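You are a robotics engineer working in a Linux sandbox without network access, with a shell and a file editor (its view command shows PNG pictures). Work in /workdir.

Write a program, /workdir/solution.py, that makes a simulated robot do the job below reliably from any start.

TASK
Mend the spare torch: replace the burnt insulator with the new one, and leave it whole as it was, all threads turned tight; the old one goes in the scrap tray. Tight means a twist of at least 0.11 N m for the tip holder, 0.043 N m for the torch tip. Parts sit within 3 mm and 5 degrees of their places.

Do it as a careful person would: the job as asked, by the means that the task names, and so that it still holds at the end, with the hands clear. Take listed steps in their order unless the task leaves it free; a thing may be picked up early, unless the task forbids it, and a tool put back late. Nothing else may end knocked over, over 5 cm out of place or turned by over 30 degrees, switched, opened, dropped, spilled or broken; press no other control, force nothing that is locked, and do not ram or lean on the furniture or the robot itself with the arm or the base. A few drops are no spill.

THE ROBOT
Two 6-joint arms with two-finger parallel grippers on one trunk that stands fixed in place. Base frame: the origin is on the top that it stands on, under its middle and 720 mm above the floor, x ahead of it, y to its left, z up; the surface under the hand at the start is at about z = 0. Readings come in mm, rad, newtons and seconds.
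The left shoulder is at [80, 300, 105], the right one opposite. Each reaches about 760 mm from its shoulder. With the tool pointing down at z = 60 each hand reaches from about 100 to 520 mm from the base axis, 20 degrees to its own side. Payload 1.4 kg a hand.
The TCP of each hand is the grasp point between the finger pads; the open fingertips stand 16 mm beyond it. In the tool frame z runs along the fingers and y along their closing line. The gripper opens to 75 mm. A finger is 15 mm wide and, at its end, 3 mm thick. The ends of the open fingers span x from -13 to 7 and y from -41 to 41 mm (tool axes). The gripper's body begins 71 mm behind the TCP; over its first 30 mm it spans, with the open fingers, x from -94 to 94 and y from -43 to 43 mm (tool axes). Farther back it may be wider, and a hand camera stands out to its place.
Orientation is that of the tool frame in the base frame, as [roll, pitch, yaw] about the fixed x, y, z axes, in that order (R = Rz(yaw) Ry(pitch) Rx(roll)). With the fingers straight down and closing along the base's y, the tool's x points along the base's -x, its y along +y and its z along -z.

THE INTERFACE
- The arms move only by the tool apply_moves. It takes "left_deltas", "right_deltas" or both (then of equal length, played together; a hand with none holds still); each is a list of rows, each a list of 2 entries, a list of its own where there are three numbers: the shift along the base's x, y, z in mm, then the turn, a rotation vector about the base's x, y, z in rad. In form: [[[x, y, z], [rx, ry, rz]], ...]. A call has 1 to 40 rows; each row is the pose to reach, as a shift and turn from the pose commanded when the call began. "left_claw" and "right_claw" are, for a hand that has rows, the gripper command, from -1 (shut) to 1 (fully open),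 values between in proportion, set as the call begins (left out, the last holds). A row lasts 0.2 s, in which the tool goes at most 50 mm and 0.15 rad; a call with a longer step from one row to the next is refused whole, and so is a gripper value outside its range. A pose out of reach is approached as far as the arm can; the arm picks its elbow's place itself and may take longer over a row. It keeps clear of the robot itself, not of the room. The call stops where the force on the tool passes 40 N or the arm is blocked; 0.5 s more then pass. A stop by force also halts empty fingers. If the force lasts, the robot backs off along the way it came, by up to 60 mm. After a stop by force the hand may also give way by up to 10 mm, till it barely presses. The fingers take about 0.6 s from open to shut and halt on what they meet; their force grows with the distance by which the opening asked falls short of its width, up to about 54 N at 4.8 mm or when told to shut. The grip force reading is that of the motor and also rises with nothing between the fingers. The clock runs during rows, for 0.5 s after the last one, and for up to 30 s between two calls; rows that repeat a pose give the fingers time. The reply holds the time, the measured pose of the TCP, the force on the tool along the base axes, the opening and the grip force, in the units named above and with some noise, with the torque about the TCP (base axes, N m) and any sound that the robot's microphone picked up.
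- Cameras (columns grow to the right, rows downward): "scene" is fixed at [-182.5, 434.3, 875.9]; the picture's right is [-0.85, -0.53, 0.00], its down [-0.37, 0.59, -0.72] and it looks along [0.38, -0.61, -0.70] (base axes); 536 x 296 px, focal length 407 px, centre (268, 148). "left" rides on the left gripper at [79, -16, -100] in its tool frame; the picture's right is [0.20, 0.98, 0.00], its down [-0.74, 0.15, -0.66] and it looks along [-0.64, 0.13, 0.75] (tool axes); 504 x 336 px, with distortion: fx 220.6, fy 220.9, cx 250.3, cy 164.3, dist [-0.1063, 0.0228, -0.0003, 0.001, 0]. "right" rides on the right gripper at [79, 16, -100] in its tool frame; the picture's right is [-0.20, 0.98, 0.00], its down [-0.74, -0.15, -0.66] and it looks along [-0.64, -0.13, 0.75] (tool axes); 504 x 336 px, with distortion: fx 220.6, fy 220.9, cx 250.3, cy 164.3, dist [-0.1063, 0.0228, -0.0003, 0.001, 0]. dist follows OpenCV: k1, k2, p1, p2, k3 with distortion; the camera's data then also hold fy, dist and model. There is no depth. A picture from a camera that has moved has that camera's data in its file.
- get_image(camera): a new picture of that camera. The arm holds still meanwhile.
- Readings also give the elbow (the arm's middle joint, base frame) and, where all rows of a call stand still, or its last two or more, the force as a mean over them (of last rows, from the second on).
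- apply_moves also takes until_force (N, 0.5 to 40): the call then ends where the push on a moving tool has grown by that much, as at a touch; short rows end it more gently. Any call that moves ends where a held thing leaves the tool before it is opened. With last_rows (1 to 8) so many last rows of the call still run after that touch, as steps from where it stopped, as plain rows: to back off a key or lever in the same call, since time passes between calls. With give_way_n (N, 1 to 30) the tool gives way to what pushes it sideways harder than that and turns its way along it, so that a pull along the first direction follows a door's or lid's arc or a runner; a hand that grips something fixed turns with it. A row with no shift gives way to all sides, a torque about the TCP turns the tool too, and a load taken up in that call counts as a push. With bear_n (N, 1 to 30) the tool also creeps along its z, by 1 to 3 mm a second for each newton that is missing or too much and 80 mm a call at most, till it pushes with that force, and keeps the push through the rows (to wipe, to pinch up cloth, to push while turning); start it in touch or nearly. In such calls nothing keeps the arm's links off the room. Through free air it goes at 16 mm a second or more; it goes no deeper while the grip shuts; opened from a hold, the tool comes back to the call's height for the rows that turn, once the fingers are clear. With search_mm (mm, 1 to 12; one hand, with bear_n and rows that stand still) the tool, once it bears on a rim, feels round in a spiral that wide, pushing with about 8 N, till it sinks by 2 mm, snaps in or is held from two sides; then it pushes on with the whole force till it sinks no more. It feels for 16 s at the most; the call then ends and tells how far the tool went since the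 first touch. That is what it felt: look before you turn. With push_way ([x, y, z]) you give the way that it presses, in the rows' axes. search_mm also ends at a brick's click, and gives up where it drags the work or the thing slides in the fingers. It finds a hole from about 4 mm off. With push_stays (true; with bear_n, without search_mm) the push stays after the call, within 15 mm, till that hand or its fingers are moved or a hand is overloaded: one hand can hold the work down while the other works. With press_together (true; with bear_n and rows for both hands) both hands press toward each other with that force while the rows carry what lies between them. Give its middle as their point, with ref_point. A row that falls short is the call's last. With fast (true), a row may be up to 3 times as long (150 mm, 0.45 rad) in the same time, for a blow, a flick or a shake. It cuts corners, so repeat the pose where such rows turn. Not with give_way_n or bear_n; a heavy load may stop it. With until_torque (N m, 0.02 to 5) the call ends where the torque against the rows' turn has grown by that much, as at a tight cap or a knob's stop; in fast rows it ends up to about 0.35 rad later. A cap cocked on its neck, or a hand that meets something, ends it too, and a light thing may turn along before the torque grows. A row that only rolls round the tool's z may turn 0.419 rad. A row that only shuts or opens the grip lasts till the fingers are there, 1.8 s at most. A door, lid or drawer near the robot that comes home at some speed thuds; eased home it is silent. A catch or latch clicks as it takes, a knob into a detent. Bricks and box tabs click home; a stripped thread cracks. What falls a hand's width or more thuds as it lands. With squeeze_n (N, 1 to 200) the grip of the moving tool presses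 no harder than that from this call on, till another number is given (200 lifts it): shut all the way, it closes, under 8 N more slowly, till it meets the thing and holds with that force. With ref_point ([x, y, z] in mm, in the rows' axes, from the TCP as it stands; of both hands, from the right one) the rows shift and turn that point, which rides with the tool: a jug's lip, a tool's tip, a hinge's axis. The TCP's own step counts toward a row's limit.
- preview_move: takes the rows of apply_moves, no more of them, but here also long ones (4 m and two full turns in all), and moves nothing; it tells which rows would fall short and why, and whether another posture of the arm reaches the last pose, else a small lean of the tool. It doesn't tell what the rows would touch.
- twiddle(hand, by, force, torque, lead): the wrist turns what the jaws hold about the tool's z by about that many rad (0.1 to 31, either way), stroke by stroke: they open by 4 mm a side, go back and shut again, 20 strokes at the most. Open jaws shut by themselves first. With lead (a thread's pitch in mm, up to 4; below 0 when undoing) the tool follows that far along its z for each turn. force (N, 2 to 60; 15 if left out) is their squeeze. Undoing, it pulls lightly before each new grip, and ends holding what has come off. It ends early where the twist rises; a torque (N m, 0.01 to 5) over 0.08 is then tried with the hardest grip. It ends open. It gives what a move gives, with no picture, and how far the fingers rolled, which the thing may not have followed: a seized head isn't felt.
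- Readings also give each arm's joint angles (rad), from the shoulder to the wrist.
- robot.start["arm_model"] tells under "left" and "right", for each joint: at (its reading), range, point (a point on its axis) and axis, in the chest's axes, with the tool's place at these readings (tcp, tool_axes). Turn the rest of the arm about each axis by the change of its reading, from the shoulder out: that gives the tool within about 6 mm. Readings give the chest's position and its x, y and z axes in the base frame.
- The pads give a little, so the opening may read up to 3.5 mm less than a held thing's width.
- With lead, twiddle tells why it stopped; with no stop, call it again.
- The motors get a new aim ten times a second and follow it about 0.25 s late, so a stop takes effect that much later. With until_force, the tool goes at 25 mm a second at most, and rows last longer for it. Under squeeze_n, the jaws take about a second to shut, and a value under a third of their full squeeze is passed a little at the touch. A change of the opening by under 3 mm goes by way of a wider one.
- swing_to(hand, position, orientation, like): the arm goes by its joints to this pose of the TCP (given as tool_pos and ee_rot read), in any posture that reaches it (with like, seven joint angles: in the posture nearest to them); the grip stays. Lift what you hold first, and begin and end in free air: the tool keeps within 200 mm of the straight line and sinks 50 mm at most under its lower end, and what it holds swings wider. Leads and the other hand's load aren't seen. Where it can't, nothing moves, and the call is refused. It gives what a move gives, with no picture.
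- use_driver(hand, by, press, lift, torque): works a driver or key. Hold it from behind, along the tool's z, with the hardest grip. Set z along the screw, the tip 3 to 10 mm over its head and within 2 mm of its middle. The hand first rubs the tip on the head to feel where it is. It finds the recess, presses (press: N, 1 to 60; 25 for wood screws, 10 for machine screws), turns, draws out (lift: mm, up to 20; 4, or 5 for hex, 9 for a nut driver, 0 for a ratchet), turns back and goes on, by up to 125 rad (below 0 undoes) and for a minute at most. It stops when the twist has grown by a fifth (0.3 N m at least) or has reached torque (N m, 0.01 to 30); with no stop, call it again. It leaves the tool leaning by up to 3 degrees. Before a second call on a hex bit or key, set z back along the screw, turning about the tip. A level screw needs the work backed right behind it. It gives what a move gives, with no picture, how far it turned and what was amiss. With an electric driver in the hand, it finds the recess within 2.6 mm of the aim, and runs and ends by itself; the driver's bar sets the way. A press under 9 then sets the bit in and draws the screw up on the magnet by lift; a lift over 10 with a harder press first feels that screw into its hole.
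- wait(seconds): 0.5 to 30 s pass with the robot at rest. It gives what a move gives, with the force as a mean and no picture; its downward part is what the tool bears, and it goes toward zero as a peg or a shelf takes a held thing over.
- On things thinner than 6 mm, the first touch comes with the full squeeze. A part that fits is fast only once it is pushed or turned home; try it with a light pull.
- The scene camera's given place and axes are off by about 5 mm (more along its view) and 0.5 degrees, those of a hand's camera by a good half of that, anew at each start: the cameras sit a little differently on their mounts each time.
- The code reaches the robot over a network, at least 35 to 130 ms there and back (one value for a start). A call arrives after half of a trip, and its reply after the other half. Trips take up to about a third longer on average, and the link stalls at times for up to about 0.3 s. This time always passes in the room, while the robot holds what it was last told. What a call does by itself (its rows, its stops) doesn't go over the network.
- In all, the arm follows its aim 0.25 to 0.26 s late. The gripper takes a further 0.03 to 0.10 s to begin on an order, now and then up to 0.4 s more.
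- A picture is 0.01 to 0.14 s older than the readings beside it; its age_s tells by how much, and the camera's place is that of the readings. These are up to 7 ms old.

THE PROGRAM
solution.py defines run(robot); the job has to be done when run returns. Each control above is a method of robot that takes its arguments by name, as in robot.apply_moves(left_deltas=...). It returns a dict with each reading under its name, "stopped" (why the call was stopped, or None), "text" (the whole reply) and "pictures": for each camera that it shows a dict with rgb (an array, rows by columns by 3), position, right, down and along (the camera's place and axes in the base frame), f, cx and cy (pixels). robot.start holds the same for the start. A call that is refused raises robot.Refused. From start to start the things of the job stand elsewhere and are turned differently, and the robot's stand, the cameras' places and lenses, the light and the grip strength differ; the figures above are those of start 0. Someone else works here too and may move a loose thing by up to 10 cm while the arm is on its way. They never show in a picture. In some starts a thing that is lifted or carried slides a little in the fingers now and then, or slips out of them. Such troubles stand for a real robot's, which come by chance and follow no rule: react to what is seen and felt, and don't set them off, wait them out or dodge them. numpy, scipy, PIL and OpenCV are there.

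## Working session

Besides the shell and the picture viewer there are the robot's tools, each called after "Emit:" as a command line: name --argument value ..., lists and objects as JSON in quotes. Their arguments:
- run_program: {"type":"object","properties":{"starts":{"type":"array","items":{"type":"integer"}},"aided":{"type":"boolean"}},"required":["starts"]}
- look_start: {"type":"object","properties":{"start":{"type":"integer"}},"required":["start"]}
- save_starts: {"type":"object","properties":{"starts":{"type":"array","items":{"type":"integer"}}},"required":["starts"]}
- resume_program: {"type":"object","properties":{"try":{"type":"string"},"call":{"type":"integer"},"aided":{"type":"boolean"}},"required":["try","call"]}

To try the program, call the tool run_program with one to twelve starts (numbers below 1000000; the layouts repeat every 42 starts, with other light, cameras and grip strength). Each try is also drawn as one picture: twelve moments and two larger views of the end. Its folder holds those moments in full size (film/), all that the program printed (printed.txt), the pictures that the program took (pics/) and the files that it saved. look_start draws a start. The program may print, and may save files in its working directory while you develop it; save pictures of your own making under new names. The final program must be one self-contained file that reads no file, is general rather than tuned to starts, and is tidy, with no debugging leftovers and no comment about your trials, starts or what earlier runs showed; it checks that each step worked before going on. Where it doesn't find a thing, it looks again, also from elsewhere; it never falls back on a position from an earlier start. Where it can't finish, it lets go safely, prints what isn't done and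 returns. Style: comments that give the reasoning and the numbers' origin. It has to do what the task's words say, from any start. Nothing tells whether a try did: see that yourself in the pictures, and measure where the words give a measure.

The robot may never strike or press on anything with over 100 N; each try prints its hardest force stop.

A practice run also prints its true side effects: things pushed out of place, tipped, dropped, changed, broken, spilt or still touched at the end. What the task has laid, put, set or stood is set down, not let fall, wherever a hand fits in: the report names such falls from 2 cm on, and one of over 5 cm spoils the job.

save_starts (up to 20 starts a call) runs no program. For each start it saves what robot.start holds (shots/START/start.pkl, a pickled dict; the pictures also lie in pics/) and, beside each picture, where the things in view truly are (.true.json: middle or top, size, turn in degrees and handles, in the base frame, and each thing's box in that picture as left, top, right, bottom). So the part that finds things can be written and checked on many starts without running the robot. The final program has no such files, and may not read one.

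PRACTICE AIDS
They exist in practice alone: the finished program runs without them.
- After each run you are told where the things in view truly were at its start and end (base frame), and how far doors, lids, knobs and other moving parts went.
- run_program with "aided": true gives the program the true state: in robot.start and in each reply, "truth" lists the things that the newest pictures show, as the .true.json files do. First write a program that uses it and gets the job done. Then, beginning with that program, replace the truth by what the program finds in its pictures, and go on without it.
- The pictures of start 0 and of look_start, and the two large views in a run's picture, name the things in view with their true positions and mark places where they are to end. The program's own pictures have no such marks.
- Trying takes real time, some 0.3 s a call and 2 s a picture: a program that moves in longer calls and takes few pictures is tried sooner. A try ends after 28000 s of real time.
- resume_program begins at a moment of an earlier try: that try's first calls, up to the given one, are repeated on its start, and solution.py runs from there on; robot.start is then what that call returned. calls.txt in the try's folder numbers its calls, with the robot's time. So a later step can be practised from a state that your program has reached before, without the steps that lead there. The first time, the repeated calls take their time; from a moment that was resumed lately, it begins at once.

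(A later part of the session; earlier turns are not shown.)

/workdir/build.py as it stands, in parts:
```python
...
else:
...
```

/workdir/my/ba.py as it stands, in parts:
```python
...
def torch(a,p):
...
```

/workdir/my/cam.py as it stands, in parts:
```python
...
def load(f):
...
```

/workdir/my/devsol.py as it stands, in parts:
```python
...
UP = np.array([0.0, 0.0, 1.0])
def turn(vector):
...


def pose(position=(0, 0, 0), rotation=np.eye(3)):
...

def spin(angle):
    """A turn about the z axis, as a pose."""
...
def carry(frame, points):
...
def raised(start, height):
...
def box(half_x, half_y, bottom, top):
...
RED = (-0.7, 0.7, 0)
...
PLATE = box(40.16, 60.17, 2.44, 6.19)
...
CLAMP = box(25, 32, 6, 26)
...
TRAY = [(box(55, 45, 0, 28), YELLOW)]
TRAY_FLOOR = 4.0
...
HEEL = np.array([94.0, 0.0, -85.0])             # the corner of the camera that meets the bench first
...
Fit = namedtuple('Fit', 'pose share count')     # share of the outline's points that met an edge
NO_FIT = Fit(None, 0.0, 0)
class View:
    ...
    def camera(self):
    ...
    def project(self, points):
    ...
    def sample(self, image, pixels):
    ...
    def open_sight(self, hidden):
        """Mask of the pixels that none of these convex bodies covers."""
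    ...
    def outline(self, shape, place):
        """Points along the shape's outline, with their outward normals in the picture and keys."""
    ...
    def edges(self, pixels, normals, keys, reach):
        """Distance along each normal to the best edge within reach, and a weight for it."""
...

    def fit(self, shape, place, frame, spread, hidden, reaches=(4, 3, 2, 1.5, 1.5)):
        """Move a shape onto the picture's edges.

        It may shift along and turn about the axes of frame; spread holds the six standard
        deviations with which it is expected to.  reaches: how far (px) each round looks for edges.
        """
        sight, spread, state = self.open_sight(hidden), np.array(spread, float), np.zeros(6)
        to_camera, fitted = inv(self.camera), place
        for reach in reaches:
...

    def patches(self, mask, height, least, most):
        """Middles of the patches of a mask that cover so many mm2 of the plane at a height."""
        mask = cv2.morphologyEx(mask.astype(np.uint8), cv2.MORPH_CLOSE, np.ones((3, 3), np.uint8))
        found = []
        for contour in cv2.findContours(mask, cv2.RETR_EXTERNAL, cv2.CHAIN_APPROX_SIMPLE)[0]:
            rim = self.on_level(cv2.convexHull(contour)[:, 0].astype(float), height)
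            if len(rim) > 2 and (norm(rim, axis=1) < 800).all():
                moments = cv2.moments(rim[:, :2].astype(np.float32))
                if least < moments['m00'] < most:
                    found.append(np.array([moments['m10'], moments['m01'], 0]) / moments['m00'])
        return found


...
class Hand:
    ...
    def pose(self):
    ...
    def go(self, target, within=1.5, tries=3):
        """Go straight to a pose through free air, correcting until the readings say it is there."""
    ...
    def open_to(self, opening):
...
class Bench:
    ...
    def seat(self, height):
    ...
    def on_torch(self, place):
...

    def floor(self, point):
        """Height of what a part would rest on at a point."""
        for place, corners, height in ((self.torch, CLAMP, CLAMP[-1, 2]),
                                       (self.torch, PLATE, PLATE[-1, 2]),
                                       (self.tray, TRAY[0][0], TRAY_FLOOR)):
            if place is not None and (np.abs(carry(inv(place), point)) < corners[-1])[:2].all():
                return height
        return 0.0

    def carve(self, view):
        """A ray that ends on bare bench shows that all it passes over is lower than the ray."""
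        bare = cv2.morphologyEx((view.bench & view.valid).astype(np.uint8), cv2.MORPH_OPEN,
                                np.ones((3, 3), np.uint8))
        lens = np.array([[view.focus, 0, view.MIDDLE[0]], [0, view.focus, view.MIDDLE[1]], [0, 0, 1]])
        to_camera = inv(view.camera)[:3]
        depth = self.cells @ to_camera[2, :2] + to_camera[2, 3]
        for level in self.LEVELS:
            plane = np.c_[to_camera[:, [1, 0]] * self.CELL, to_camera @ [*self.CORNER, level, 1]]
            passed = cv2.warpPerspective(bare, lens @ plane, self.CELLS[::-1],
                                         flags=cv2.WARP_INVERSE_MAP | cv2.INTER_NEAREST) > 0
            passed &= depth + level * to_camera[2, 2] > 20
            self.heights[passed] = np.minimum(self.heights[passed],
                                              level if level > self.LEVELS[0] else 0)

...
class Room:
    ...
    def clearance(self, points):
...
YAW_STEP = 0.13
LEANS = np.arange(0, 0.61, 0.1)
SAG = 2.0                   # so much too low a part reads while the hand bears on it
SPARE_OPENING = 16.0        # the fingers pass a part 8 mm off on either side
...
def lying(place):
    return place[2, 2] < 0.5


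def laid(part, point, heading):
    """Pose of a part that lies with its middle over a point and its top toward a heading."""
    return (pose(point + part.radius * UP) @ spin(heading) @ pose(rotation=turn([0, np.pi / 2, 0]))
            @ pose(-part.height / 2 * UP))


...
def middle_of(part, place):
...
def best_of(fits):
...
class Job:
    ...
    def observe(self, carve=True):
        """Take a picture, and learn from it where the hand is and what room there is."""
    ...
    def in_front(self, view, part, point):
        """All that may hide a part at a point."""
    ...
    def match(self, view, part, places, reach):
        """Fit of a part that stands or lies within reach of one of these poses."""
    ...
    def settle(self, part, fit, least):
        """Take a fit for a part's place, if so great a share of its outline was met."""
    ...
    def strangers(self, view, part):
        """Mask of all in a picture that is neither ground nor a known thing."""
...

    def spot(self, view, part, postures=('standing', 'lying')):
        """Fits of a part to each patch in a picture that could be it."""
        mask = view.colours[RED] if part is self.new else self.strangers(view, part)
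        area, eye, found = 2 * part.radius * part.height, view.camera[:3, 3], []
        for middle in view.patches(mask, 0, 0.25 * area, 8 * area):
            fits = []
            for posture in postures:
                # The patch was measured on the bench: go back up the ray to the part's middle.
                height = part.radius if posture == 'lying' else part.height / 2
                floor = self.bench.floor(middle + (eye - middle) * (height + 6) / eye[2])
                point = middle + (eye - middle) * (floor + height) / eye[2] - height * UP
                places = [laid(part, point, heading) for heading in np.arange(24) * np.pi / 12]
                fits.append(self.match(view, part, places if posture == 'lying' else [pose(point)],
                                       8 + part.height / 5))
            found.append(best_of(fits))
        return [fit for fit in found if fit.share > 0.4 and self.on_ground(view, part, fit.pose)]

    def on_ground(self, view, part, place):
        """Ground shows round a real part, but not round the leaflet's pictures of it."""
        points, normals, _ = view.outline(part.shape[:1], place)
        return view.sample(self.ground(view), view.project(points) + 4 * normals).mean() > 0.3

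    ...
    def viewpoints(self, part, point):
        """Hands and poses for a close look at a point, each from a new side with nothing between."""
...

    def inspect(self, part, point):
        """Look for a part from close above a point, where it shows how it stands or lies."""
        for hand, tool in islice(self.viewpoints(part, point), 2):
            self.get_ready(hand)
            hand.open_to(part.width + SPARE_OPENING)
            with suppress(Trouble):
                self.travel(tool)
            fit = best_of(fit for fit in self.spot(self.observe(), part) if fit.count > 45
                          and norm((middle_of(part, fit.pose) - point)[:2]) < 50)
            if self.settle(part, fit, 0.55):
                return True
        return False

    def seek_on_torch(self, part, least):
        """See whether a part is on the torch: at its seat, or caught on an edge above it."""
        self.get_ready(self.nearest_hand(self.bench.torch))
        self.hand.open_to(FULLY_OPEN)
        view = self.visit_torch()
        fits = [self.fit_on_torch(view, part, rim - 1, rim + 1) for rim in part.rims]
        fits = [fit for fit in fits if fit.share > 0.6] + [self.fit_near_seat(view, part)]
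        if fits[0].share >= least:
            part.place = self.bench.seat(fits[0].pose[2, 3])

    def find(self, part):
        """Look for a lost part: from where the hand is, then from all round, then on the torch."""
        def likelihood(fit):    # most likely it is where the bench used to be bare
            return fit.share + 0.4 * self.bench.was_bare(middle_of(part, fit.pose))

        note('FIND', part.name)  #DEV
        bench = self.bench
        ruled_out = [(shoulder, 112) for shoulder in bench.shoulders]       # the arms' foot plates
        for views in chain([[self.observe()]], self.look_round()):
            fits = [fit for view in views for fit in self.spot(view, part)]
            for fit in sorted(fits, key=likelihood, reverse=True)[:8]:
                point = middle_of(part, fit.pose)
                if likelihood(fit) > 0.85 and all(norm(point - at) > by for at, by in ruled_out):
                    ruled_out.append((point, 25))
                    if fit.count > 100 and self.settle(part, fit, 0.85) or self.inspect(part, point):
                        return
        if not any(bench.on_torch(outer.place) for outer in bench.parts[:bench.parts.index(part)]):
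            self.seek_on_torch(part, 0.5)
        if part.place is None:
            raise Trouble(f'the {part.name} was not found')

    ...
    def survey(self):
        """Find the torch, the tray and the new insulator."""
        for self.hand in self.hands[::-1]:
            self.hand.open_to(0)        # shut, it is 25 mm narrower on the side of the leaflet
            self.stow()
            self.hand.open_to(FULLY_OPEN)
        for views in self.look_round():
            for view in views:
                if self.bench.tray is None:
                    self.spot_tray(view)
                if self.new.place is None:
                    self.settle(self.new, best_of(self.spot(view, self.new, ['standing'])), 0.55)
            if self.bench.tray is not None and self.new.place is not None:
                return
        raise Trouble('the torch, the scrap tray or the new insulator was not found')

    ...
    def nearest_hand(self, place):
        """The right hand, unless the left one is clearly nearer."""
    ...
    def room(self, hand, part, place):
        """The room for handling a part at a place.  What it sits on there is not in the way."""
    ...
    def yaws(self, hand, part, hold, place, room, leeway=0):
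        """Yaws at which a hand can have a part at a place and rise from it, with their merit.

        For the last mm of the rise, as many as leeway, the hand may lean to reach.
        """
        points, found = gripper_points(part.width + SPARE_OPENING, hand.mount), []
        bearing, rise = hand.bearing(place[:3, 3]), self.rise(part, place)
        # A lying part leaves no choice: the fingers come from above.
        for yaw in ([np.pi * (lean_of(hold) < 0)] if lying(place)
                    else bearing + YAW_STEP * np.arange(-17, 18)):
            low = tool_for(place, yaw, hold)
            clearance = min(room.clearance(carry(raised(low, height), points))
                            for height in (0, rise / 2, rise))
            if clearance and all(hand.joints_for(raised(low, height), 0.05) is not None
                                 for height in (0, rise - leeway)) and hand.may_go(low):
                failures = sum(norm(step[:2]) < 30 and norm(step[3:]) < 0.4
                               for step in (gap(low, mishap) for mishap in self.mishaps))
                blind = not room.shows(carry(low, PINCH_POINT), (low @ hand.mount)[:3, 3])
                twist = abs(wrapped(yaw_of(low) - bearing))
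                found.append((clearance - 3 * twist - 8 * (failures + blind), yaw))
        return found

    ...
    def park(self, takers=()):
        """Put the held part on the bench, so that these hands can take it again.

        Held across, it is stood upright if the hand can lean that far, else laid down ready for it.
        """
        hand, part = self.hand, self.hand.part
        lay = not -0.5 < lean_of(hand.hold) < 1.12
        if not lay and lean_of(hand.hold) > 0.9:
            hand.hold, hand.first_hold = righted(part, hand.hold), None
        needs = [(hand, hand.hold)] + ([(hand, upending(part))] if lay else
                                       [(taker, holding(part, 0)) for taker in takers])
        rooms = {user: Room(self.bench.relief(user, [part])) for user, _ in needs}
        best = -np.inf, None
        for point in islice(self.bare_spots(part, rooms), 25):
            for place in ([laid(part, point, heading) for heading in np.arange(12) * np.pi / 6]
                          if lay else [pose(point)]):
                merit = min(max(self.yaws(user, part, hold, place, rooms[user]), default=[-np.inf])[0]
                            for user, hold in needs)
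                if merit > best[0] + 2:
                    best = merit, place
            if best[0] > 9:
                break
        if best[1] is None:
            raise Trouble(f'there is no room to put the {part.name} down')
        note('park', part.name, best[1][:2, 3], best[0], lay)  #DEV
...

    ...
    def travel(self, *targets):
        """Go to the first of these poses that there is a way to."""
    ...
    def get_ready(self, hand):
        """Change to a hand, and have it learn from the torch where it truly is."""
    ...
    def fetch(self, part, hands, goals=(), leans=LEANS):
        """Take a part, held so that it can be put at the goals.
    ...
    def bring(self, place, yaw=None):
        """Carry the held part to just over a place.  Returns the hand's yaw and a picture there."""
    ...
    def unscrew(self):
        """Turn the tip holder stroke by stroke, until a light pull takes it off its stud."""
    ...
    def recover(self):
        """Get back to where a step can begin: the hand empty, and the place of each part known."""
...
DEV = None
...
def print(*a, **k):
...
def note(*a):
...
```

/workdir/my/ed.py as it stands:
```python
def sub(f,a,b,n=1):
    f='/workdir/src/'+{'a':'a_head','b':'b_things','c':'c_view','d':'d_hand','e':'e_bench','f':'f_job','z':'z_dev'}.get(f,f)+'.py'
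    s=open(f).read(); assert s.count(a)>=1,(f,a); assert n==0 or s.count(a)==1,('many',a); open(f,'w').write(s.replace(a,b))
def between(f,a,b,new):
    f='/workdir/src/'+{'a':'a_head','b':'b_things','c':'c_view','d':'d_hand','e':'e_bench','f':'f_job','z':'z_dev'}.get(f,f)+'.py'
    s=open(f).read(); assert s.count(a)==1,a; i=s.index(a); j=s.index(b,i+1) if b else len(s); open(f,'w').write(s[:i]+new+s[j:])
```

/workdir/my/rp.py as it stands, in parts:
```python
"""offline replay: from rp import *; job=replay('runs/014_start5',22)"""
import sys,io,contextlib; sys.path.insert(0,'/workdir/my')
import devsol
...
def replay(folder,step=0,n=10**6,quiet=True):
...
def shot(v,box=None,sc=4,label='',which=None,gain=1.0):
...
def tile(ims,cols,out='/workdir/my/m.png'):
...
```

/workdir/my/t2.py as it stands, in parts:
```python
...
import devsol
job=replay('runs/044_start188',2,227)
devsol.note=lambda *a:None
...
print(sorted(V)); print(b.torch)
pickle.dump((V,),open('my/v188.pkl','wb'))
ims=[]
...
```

```bash
cd /workdir && cp -r src src_bak5 && cat > my/e5.py <<'EOF'
import sys; sys.path.insert(0,'/workdir/my')
from ed import *
between('c','    def fit(self, shape, place','    def patches(','''    def misses(self, shape, place, frame, sight, reach):
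        """For the outline's points in sight: how they move with frame, their misses and weights."""
        points, normals, keys = self.outline(shape, place)
        visible = self.sample(sight, self.project(points))
        points, normals, keys = points[visible], normals[visible], keys[visible]
        to_camera = inv(self.camera)
        seen = carry(to_camera, points)
        pull = np.c_[normals, -(normals * seen[:, :2]).sum(1) / seen[:, 2]]
        pull = self.focus / seen[:, 2:] * pull @ (to_camera @ frame)[:3, :3]
        self.last = self.project(points)  #DEV
        return (np.c_[pull, np.cross(carry(inv(frame), points), pull)],
                *self.edges(self.project(points), normals, keys, reach))

    def fit(self, shape, place, frame, spread, hidden, reaches=(4, 3, 2, 1.5, 1.5), others=()):
        """Move a shape onto the picture's edges.

        It may shift along and turn about the axes of frame; spread holds the six standard
        deviations with which it is expected to.  reaches: how far (px) each round looks for edges.
        others: more views to fit it to at the same time, each with what is hidden in it.
        """
        sights = [(view, view.open_sight(covers)) for view, covers in ((self, hidden), *others)]
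        spread, state, fitted = np.array(spread, float), np.zeros(6), place
        for reach in reaches:
            slopes, miss, weights = map(np.concatenate, zip(*(
                view.misses(shape, fitted, frame, sight, reach) for view, sight in sights)))
            if len(miss) < 12:
                return Fit(place, 0.0, 0)
            slopes, step = slopes * spread, np.zeros(6)
            for _ in range(4):
                # Cauchy weights: edges that belong to something else count for little.
                robust = weights / (1 + ((miss - slopes @ step) / (0.3 * reach)) ** 2)
                weighted = slopes.T * robust / (0.5 * reach) ** 2
                step = np.linalg.solve(weighted @ slopes + np.eye(6), weighted @ miss - state)
            state += step
            shift, rotation = np.split(state * spread, 2)
            fitted = frame @ pose(shift, turn(rotation)) @ inv(frame) @ place
        met = (weights > 0.35) & (np.abs(miss - slopes @ step) < 0.9)
        self.drawn.append((self.last, met[:len(self.last)]))  #DEV
        return Fit(fitted, met.mean(), len(met))

''')
between('e','    def floor(self, point):','    def carve(','''    def beside_torch(self, point):
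        """Whether a part whose middle is here may rest on the torch's clamp."""
        return norm(point[:2] - self.torch[:2, 3]) < 70

    def floor(self, point):
        """Height of the ground at a point."""
        for place, corners, height in ((self.torch, PLATE, PLATE[-1, 2]),
                                       (self.tray, TRAY[0][0], TRAY_FLOOR)):
            if place is not None and (np.abs(carry(inv(place), point)) < corners[-1])[:2].all():
                return height
        return 0.0

''')
sub('f','''    return place[2, 2] < 0.5


def laid(part, point, heading):
    """Pose of a part that lies with its middle over a point and its top toward a heading."""
    return (pose(point + part.radius * UP) @ spin(heading) @ pose(rotation=turn([0, np.pi / 2, 0]))
            @ pose(-part.height / 2 * UP))
''','''    return place[2, 2] < 0.8


def laid(part, middle, heading, slope=0.0):
    """Pose of a part that lies with its top toward a heading."""
    return (pose(middle) @ spin(heading) @ pose(rotation=turn([0, np.pi / 2 - slope, 0]))
            @ pose(-part.height / 2 * UP))
''')
sub('f','''            for place in ([laid(part, point, heading) for heading in np.arange(12) * np.pi / 6]
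                          if lay else [pose(point)]):''','''            for place in ([laid(part, point + part.radius * UP, heading) for heading in HEADINGS[::2]]
                          if lay else [pose(point)]):''')
sub('f','''LEANS = np''','''HEADINGS = np.arange(24) * np.pi / 12
LEANS = np''')
between('f','    def spot(self, view, part, postures','    def on_ground(','''    def ways_to_rest(self, part, eye, patch):
        """How a part may rest on the ray from a camera to a point of the bench: lists of poses."""
        def on_ray(height):
            return patch + (eye - patch) * height / eye[2]

        def lying_at(height, slope=0.0):
            return [laid(part, on_ray(height), heading, slope) for heading in HEADINGS]

        floors, step = [self.bench.floor(on_ray(part.radius + 6))], CLAMP[-1, 2] - PLATE[-1, 2]
        if self.bench.beside_torch(on_ray(CLAMP[-1, 2])):
            floors.append(CLAMP[-1, 2])
            if part.height > 2 * step:      # long enough to lean on the clamp's edge
                for slope in np.array([1, -1]) * np.arcsin(step / part.height):
                    yield lying_at(CLAMP[-1, 2] - step / 2 + part.radius, slope)
        for floor in floors:
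            yield [pose(on_ray(floor + part.height / 2) - part.height / 2 * UP)]
            yield lying_at(floor + part.radius)

    def spot(self, view, part):
        """Fits of a part to the patches in a picture that could be it."""
        mask = view.colours[RED] if part is self.new else self.strangers(view, part)
        area = 2 * part.radius * part.height
        fits = [self.match(view, part, places, 8 + part.height / 5)
                for patch in view.patches(mask, 0, 0.25 * area, 8 * area)
                for places in self.ways_to_rest(part, view.camera[:3, 3], patch)]
        return [fit for fit in fits if fit.share > 0.4 and self.on_ground(view, part, fit.pose)]

    def triangulate(self, views, part, place):
        """Fit of a part to pictures from several sides, which tell its height and slope too."""
        (view, hidden), *others = [(view, self.in_front(view, part, place[:3, 3])) for view in views]
        frame = pose(middle_of(part, place)) @ spin(np.arctan2(place[1, 2], place[0, 2]))
        fit = view.fit(part.shape, place, frame, [3, 3, 3, 0, *[0.12 * lying(place)] * 2], hidden,
                       (6, 5, 4, 3, 2, 1.5, 1.5), others)
        note('  triangulated', part.name, middle_of(part, fit.pose) - self.bench.torch[:3, 3], fit.pose[:3, 2], fit.share, fit.count)  #DEV
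        return fit

''')
sub('f','''                    self.settle(self.new, best_of(self.spot(view, self.new, ['standing'])), 0.55)
''','''                    self.settle(self.new, best_of(fit for fit in self.spot(view, self.new)
                                                  if fit.pose[2, 3] < 1), 0.55)     # it stands on the bench
''')
between('f','    def inspect(self, part, point):','    def seek_on_torch(','''    def inspect(self, part, point, guesses=()):
        """Look for a part from close above a point, where it shows how it stands or lies.

        Beside the torch its height is not known, so there it takes two pictures.
        """
        def near(fits):
            return [fit for fit in fits if norm((middle_of(part, fit.pose) - point)[:2]) < 50]

        beside, views, guesses = self.bench.beside_torch(point), [], near(guesses)
        for hand, tool in islice(self.viewpoints(part, point), 3 if beside else 2):
            self.get_ready(hand)
            hand.open_to(part.width + SPARE_OPENING)
            with suppress(Trouble):
                self.travel(tool)
            views.append(self.observe())
            fits = near(self.spot(views[-1], part))
            if beside:
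                guesses += fits
                fits = [self.triangulate(views, part, fit.pose) for fit in guesses if views[1:]]
            if self.settle(part, best_of(fit for fit in fits if fit.count > 45), 0.55):
                return True
        return False

''')
sub('f','''            for fit in sorted(fits, key=likelihood, reverse=True)[:8]:
''','''            for fit in sorted(fits, key=likelihood, reverse=True)[:16]:
''')
sub('f','''                    if fit.count > 100 and self.settle(part, fit, 0.85) or self.inspect(part, point):
                        return
''','''                    plain = fit.count > 100 and not bench.beside_torch(point)
                    if plain and self.settle(part, fit, 0.85) or self.inspect(part, point, fits):
                        return
''')
sub('f','''            clearance = min(room.clearance(carry(raised(low, height), points))
                            for height in (0, rise / 2, rise))
            if clearance and all(''','''            clearance = min(room.clearance(carry(raised(low, height), points))
                            for height in (0, rise / 2, rise))
            if clearance and carry(low, HEEL)[2] > 0 and all(''')
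EOF
python my/e5.py && python build.py off && cat > my/t3.py <<'EOF'
import sys; sys.path.insert(0,'my')
from rp import *
import devsol
job=replay('runs/044_start188',2,98,quiet=False)
b=job.bench; p=job.holder; T=b.torch[:3,3]
V,=pickle.load(open('my/v188.pkl','rb'))
for cs in ((151,154),(151,227),(154,227)):
    print(cs)
    devsol.note=lambda *a:None
    G=[f for c in (98,)+cs for f in job.spot(V[c],p) if norm(middle_of(p,f.pose)-T)<80]
    for g in G:
        f=job.triangulate([V[c] for c in cs],p,g.pose)
        print(middle_of(p,g.pose)-T,round(g.share,2),'->',middle_of(p,f.pose)-T,f.pose[:3,2],round(f.share,2),f.count)
EOF
time python my/t3.py | tail -62
```

```text
2036 lines
      go [-0.1 -0.  -0.5] -> [-0.8  0.  -0.  -0.   0.2 -0.1] 
[  77]   seen [-0.01  0.13 -0.09  0.07 -0.02 -0.05] 0.98 349 at [  0.83   0.12 114.08]
[  77]   off by [-0.83 -0.12  0.06 -0.12  0.19 -0.07]
[  77]   on torch tip holder [-0.47 -0.21 94.  ] 0.71 138
[  79]   shut 16.50 42.90
[  81]   turned 16.50 [0.3, -0.2, -0.01] [-0.9, -1.1, -12.4] rose 1.59
      go [ 0.1  2.4 -0.8] -> [-1.  -0.9 -0.5 -0.1  0.1  0. ] 
[  87]   seen [-0.58 -0.16 -0.21 -0.1  -0.1   0.08] 0.97 349 at [  0.46   0.75 115.27]
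[  87]   off by [-0.46 -0.75 -0.27  0.02  0.24 -0.04]
[  87]   on torch tip holder [-0.76 -0.55 94.39] 0.72 137
[  89]   shut 16.70 43.70
[  91]   turned 16.70 [0.02, 0.0, 0.0] [-0.4, -0.6, -1.8] rose 7.96
[  93]   seen [ 1.07  0.23 -0.89 -0.23  1.01 -0.06] 0.99 364 at [  0.31   0.87 128.22]
[  93]   held tip holder [0.2  0.71 0.14] 0.78 91 | slid [3.28 5.05 3.56] 0.42 98 opening 16.70
[  93] park tip holder [156.  -6.] 10.71 False
[  93] SET DOWN tip holder
[  93] travel [-21.89 104.1   59.74] clear 9 at 144.74 144.74 56
[  95] ['heard: thud']
[  95]   STOPPED ['heard: thud', 'stopped in row 8 (right hand): the held thing left the tool; the commanded pose is now the measured one']
Trouble in taking the tip holder off: the right hand was stopped (stopped in row 8 (right hand): the held thing left the tool; the commanded pose is now the measured one).
[  97] FIND tip holder
[  98]   seen [ 1.27  0.73  0.8   0.39  0.06 -0.07] 1.00 348 at [-17.71  55.   150.98]
[  98]   match tip holder  [260.61 165.22  23.  ] 0.10 41
[  98]   match tip holder lying [278.85 179.72   9.2 ] 0.17 41
[  98]   match tip holder  [  3.86 230.55  27.  ] 0.25 67
[  98]   match tip holder lying [ 13.41 254.56  13.2 ] 0.55 66
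[  98]   match tip holder lying [-5.96 27.84 25.3 ] 0.53 90
[  98]   match tip holder lying [-5.68 28.42 25.3 ] 0.41 90
[  98]   match tip holder  [-4.37 15.55 29.19] 0.25 71
[  98]   match tip holder lying [-2.89 26.75 15.39] 0.41 88
[  98]   match tip holder  [-12.16  15.18  49.  ] 0.42 77
[  98]   match tip holder lying [-15.17  25.42  35.2 ] 0.73 98
[  98]   match tip holder  [   2.99 -136.94   23.  ] 0.18 116
[  98]   match tip holder lying [  12.81 -143.57    9.2 ] 0.32 124
end of log
(151, 154)
[-2.89 26.75 15.39] 0.41 -> [-2.48 29.38 15.24] [-0.18 -0.98 -0.02] 0.36 66
[-15.17  25.42  35.2 ] 0.73 -> [-13.71  24.51  36.86] [-0.11 -0.99  0.08] 0.67 169
[-20.78  43.64  25.3 ] 0.42 -> [-20.84  43.64  24.96] [-0.69 -0.6   0.41] 0.28 191
[-14.08  31.72  25.3 ] 0.44 -> [-13.25  29.24  28.87] [-0.11 -0.89 -0.45] 0.42 175
[-14.18  30.1   49.  ] 0.46 -> [-14.26  28.35  48.04] [0. 0. 1.] 0.29 174
[-15.58  25.33  35.2 ] 0.58 -> [-13.78  24.51  36.84] [-0.11 -0.99  0.08] 0.69 169
[-15.05  50.62  25.29] 0.51 -> [-14.34  50.33  27.  ] [-0.03  0.92 -0.38] 0.37 185
(151, 227)
[-2.89 26.75 15.39] 0.41 -> [-3.19 31.36 16.61] [-0.2  -0.98  0.03] 0.34 73
[-15.17  25.42  35.2 ] 0.73 -> [-13.34  25.24  34.88] [-0.1  -0.99  0.04] 0.47 208
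[-20.78  43.64  25.3 ] 0.42 -> [-21.04  41.49  27.88] [-0.69 -0.58  0.43] 0.27 199
[-14.08  31.72  25.3 ] 0.44 -> [-12.06  30.35  24.66] [-0.07 -0.95 -0.3 ] 0.58 205
[-14.18  30.1   49.  ] 0.46 -> [-14.26  30.52  47.65] [0. 0. 1.] 0.32 206
[-15.58  25.33  35.2 ] 0.58 -> [-13.32  25.56  34.34] [-0.1  -0.99  0.03] 0.47 207
[-11.91  32.32  25.3 ] 0.58 -> [-12.36  29.91  25.28] [-0.21 -0.96  0.19] 0.66 95
[-12.34  30.01  25.3 ] 0.62 -> [-12.02  30.39  24.7 ] [-0.06 -0.95 -0.31] 0.55 206
[-8.94 32.98 15.39] 0.59 -> [-10.8   31.37  20.1 ] [-0.13 -0.98 -0.13] 0.66 91
[-15.57  25.18  35.2 ] 0.53 -> [-13.34  25.25  34.89] [-0.1  -0.99  0.04] 0.47 207
(154, 227)
[-2.89 26.75 15.39] 0.41 -> [-2.59 31.   14.55] [-0.18 -0.98 -0.  ] 0.42 88
[-15.17  25.42  35.2 ] 0.73 -> [-14.19  25.02  36.27] [-0.09 -0.99  0.14] 0.6 178
[-15.05  50.62  25.29] 0.51 -> [-15.28  50.83  24.77] [-0.05  0.9  -0.43] 0.38 200
[-11.91  32.32  25.3 ] 0.58 -> [-12.24  31.42  25.45] [-0.25 -0.9   0.36] 0.5 111
[-12.34  30.01  25.3 ] 0.62 -> [-12.86  29.68  27.19] [-0.03 -0.93 -0.36] 0.51 189
[-8.94 32.98 15.39] 0.59 -> [-10.32  31.93  18.4 ] [-0.18 -0.98  0.01] 0.71 92
[-15.57  25.18  35.2 ] 0.53 -> [-14.73  25.46  35.2 ] [-0.12 -0.99  0.1 ] 0.56 180
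real	0m17.368s
user	0m17.260s
sys	0m0.304s
```

```bash
cd /workdir && cat > my/t4.py <<'EOF'
import sys; sys.path.insert(0,'my')
from rp import *
V,=pickle.load(open('my/v188.pkl','rb'))
T=pose([176.56,-109.87,0])@spin(-0.01)
job=replay('runs/044_start188',2,45); T=job.bench.torch
ims=[]
for c in (98,151,154,227,45,185):
    v=V[c]; v.drawn=[]
    if not v.anchored: continue
    for b,m in ((box(25,32,26,26),False),(box(20,30,26,26),True)):
        P=b[[0,1,3,2,0]]; pts=np.vstack([np.linspace(a,bb,25) for a,bb in zip(P,P[1:])]); v.drawn.append((v.project(carry(T,pts)),np.full(len(pts),m)))
    uv=v.project(T[:3,3]+[0,0,26]).astype(int); bx=(uv[0]-60,max(uv[1]-60,0),uv[0]+60,max(uv[1]-60,0)+120)
    ims.append(shot(v,bx,4,c,gain=1.6))
tile(ims,3)
EOF
python my/t4.py
```

```text
(no output)
```

View /workdir/my/m.png

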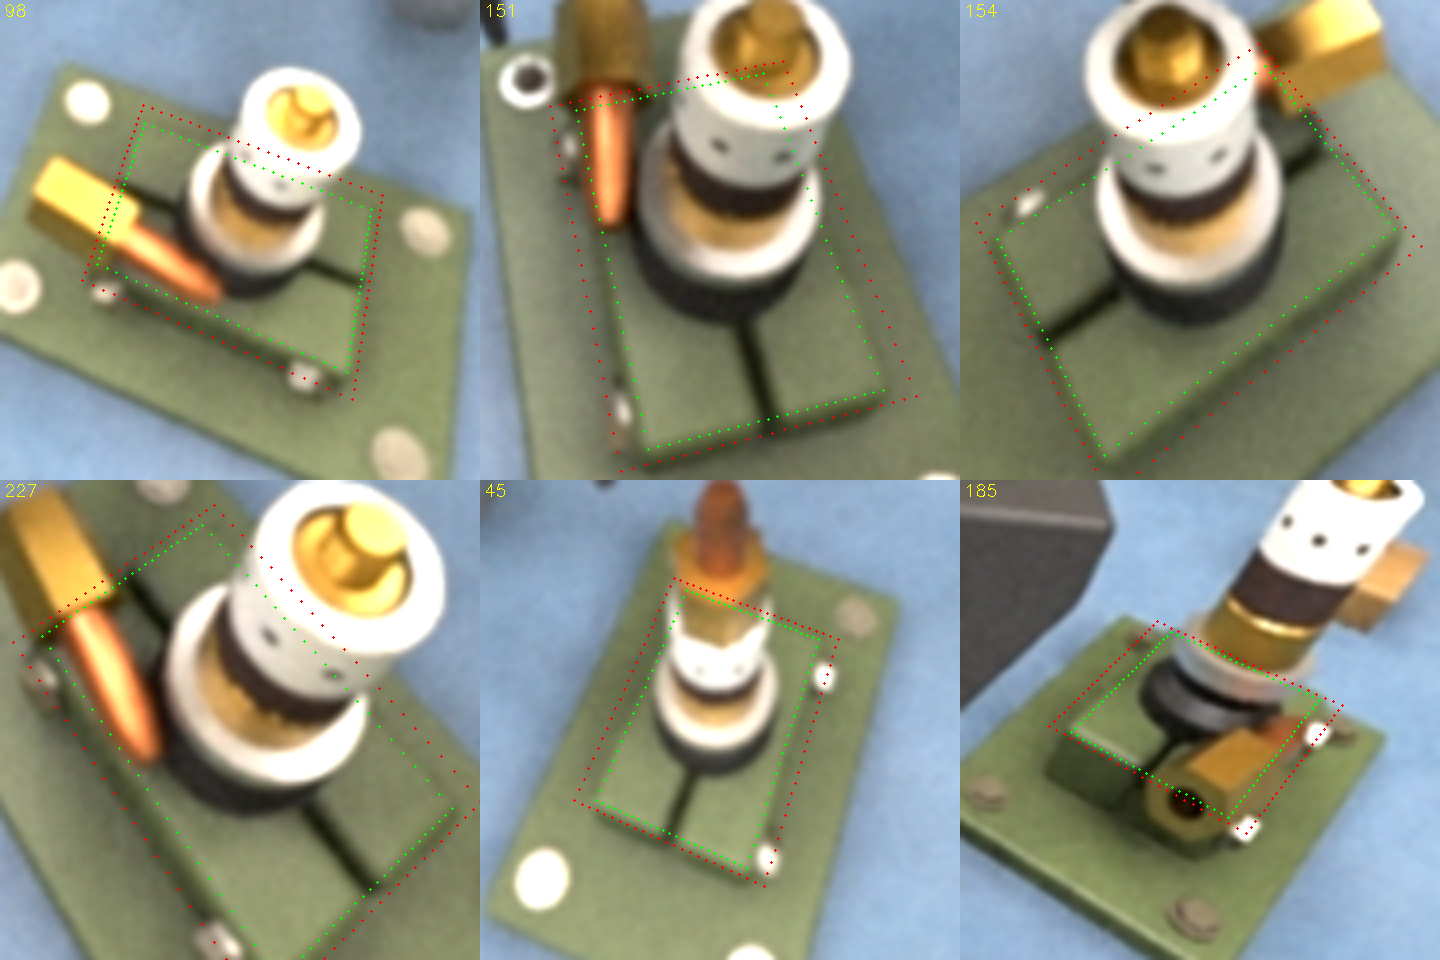

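```bash
cd /workdir && cat > my/e6.py <<'EOF'
import sys; sys.path.insert(0,'/workdir/my')
from ed import *
sub('e','''    def floor(self, point):
''','''    def sunk(self, part, place):
        """Whether a part would stick in the clamp, which is 40 by 60 mm without its screws."""
        axis = carry(inv(self.torch) @ place, np.linspace(0, part.height, 10)[:, None] * UP)
        return (np.abs(axis) < [20, 30, CLAMP[-1, 2] - 1]).all(1).any()

    def floor(self, point):
''')
sub('f','''        return [fit for fit in fits if fit.share > 0.4 and self.on_ground(view, part, fit.pose)]
''','''        return [fit for fit in fits if fit.share > 0.4 and self.on_ground(view, part, fit.pose)
                and not self.bench.sunk(part, fit.pose)]
''')
sub('f','''        fit = view.fit(part.shape, place, frame, [3, 3, 3, 0, *[0.12 * lying(place)] * 2], hidden,
                       (6, 5, 4, 3, 2, 1.5, 1.5), others)
''','''        fit = view.fit(part.shape, place, frame, [3, 3, 3, 0, *[0.12 * lying(place)] * 2], hidden,
                       (3, 3, 2, 2, 1.5, 1.5), others)
''')
sub('f','''fit.pose[:3, 2], fit.share, fit.count)  #DEV
        return fit
''','''fit.pose[:3, 2], fit.share, fit.count)  #DEV
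        return NO_FIT if self.bench.sunk(part, fit.pose) else fit
''')
between('f','    def inspect(self, part, point, guesses=()):','    def seek_on_torch(','''    def inspect(self, part, point, guesses=()):
        """Look for a part from close above a point, where it shows how it stands or lies.

        Beside the torch its height is not known, so there it is looked at from three sides.
        """
        def near(fits):
            return [fit for fit in fits if norm((middle_of(part, fit.pose) - point)[:2]) < 50]

        def close_views(count):
            for hand, tool in islice(self.viewpoints(part, point), count):
                self.get_ready(hand)
                hand.open_to(part.width + SPARE_OPENING)
                with suppress(Trouble):
                    self.travel(tool)
                yield self.observe()

        if self.bench.beside_torch(point):
            views = list(close_views(3))
            guesses = near(chain(guesses, *(self.spot(view, part) for view in views)))
            fits = [self.triangulate(views, part, fit.pose) for fit in guesses if views]
            return self.settle(part, best_of(fit for fit in fits if fit.count > 90), 0.5)
        return any(self.settle(part, best_of(fit for fit in near(self.spot(view, part))
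                                             if fit.count > 45), 0.55) for view in close_views(2))

''')
EOF
python my/e6.py && python build.py off && sed -i 's/for cs in .*/for cs in ((151,154,227),(151,227,98)):/; s/^        print(middle/        if f.count: print(middle/' my/t3.py && python my/t3.py | tail -18
cat > exp/drop.py <<'EOF'
import zlib
def lay_aside(self, part):
    """drop each part beside the torch a few times and fetch it again"""
    hand = self.nearest_hand(self.bench.torch); T = self.bench.torch[:3, 3]
    if not hasattr(self, 'rng'): self.rng = np.random.default_rng(zlib.crc32(np.asarray(DEV.start['right_tool_pos']).tobytes())); self.drops = {}
    want = {'nozzle': DROPS[0], 'tip holder': DROPS[1], 'gas diffuser': DROPS[2]}[part.name]
    while True:
        n = self.drops.get(part.name, 0)
        if self.bench.on_torch(part.place):
            self.get_ready(hand)
            self.unscrew() if part is self.holder else self.fetch(part, [hand])
        elif n:
            self.fetch(part, [hand], [self.bench.seat(part.seat)])
            print('Trouble-free: fetched', part.name)
        else: return
        if n >= want: self.drops[part.name] = 0; return self.park()
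        self.drops[part.name] = n + 1
        yaw, _ = self.bring(self.bench.seat(part.seat)); h = self.hand
        a, r = self.rng.uniform(0, 2 * np.pi), self.rng.uniform(10, 50)
        h.go(pose([r * np.cos(a), r * np.sin(a), 0]) @ h.pose, tries=1)
        h.open_to(part.width + 16); h.robot.wait(seconds=2)
        print('Trouble: DROP', part.name, round(r), round(a, 1))
        self.recover()
        tr = [t for (nm, _, rep) in DEV.log[-60:] for t in rep.get('truth') or [] if t['name'].endswith(part.name) and 'centre' in t]
        t0 = [t for t in DEV.start['truth'] if t['name'] == 'torch nozzle'][0]['centre']
        if tr: print('Trouble:  true', np.array(tr[-1]['centre']) - [*t0[:2], 0], 'tilt', tr[-1].get('tilt'), 'found', carry(part.place, (11 if part is self.holder else part.height / 2) * UP) - T, round(np.degrees(np.arccos(np.clip(part.place[2, 2], -1, 1)))))
Job.lay_aside = lay_aside
_steps = Job.steps
Job.steps = lambda self: _steps(self)[:4]
DROPS = (1, 2, 1)
EOF
EXP=exp/drop.py python build.py dev
```

```text
2043 lines
[  98]   match tip holder lying [  12.81 -143.57    9.2 ] 0.32 124
end of log
(151, 154, 227)
[-15.17  25.42  35.2 ] 0.73 -> [-15.27  25.56  34.41] [-0.2  -0.98 -0.02] 0.57 293
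[-20.78  43.64  25.3 ] 0.42 -> [-20.69  42.4   26.43] [-0.7  -0.58  0.43] 0.22 300
[-14.18  30.1   49.  ] 0.46 -> [-14.36  28.97  50.54] [0. 0. 1.] 0.24 287
[-15.58  25.33  35.2 ] 0.58 -> [-15.27  25.57  34.4 ] [-0.2  -0.98 -0.02] 0.57 293
[-15.05  50.62  25.29] 0.51 -> [-14.66  50.68  25.98] [-0.03  0.91 -0.41] 0.3 296
[-11.91  32.32  25.3 ] 0.58 -> [-12.19  31.56  25.46] [-0.25 -0.9   0.37] 0.41 156
[-15.57  25.18  35.2 ] 0.53 -> [-15.27  25.56  34.42] [-0.2  -0.98 -0.02] 0.57 293
(151, 227, 98)
[-15.17  25.42  35.2 ] 0.73 -> [-15.51  25.03  35.49] [-0.21 -0.98  0.  ] 0.58 324
[-20.78  43.64  25.3 ] 0.42 -> [-20.94  42.44  26.46] [-0.7  -0.58  0.42] 0.22 295
[-14.18  30.1   49.  ] 0.46 -> [-14.26  29.96  48.35] [0. 0. 1.] 0.28 283
[-15.58  25.33  35.2 ] 0.58 -> [-15.53  25.03  35.54] [-0.21 -0.98  0.01] 0.6 324
[-11.91  32.32  25.3 ] 0.58 -> [-10.37  32.93  22.26] [-0.2  -0.91  0.37] 0.41 193
[-15.57  25.18  35.2 ] 0.53 -> [-15.52  25.02  35.53] [-0.21 -0.98  0.01] 0.59 324
[-15.17  25.42  35.2 ] 0.73 -> [-15.51  25.03  35.49] [-0.21 -0.98  0.  ] 0.58 324
2073 lines
```

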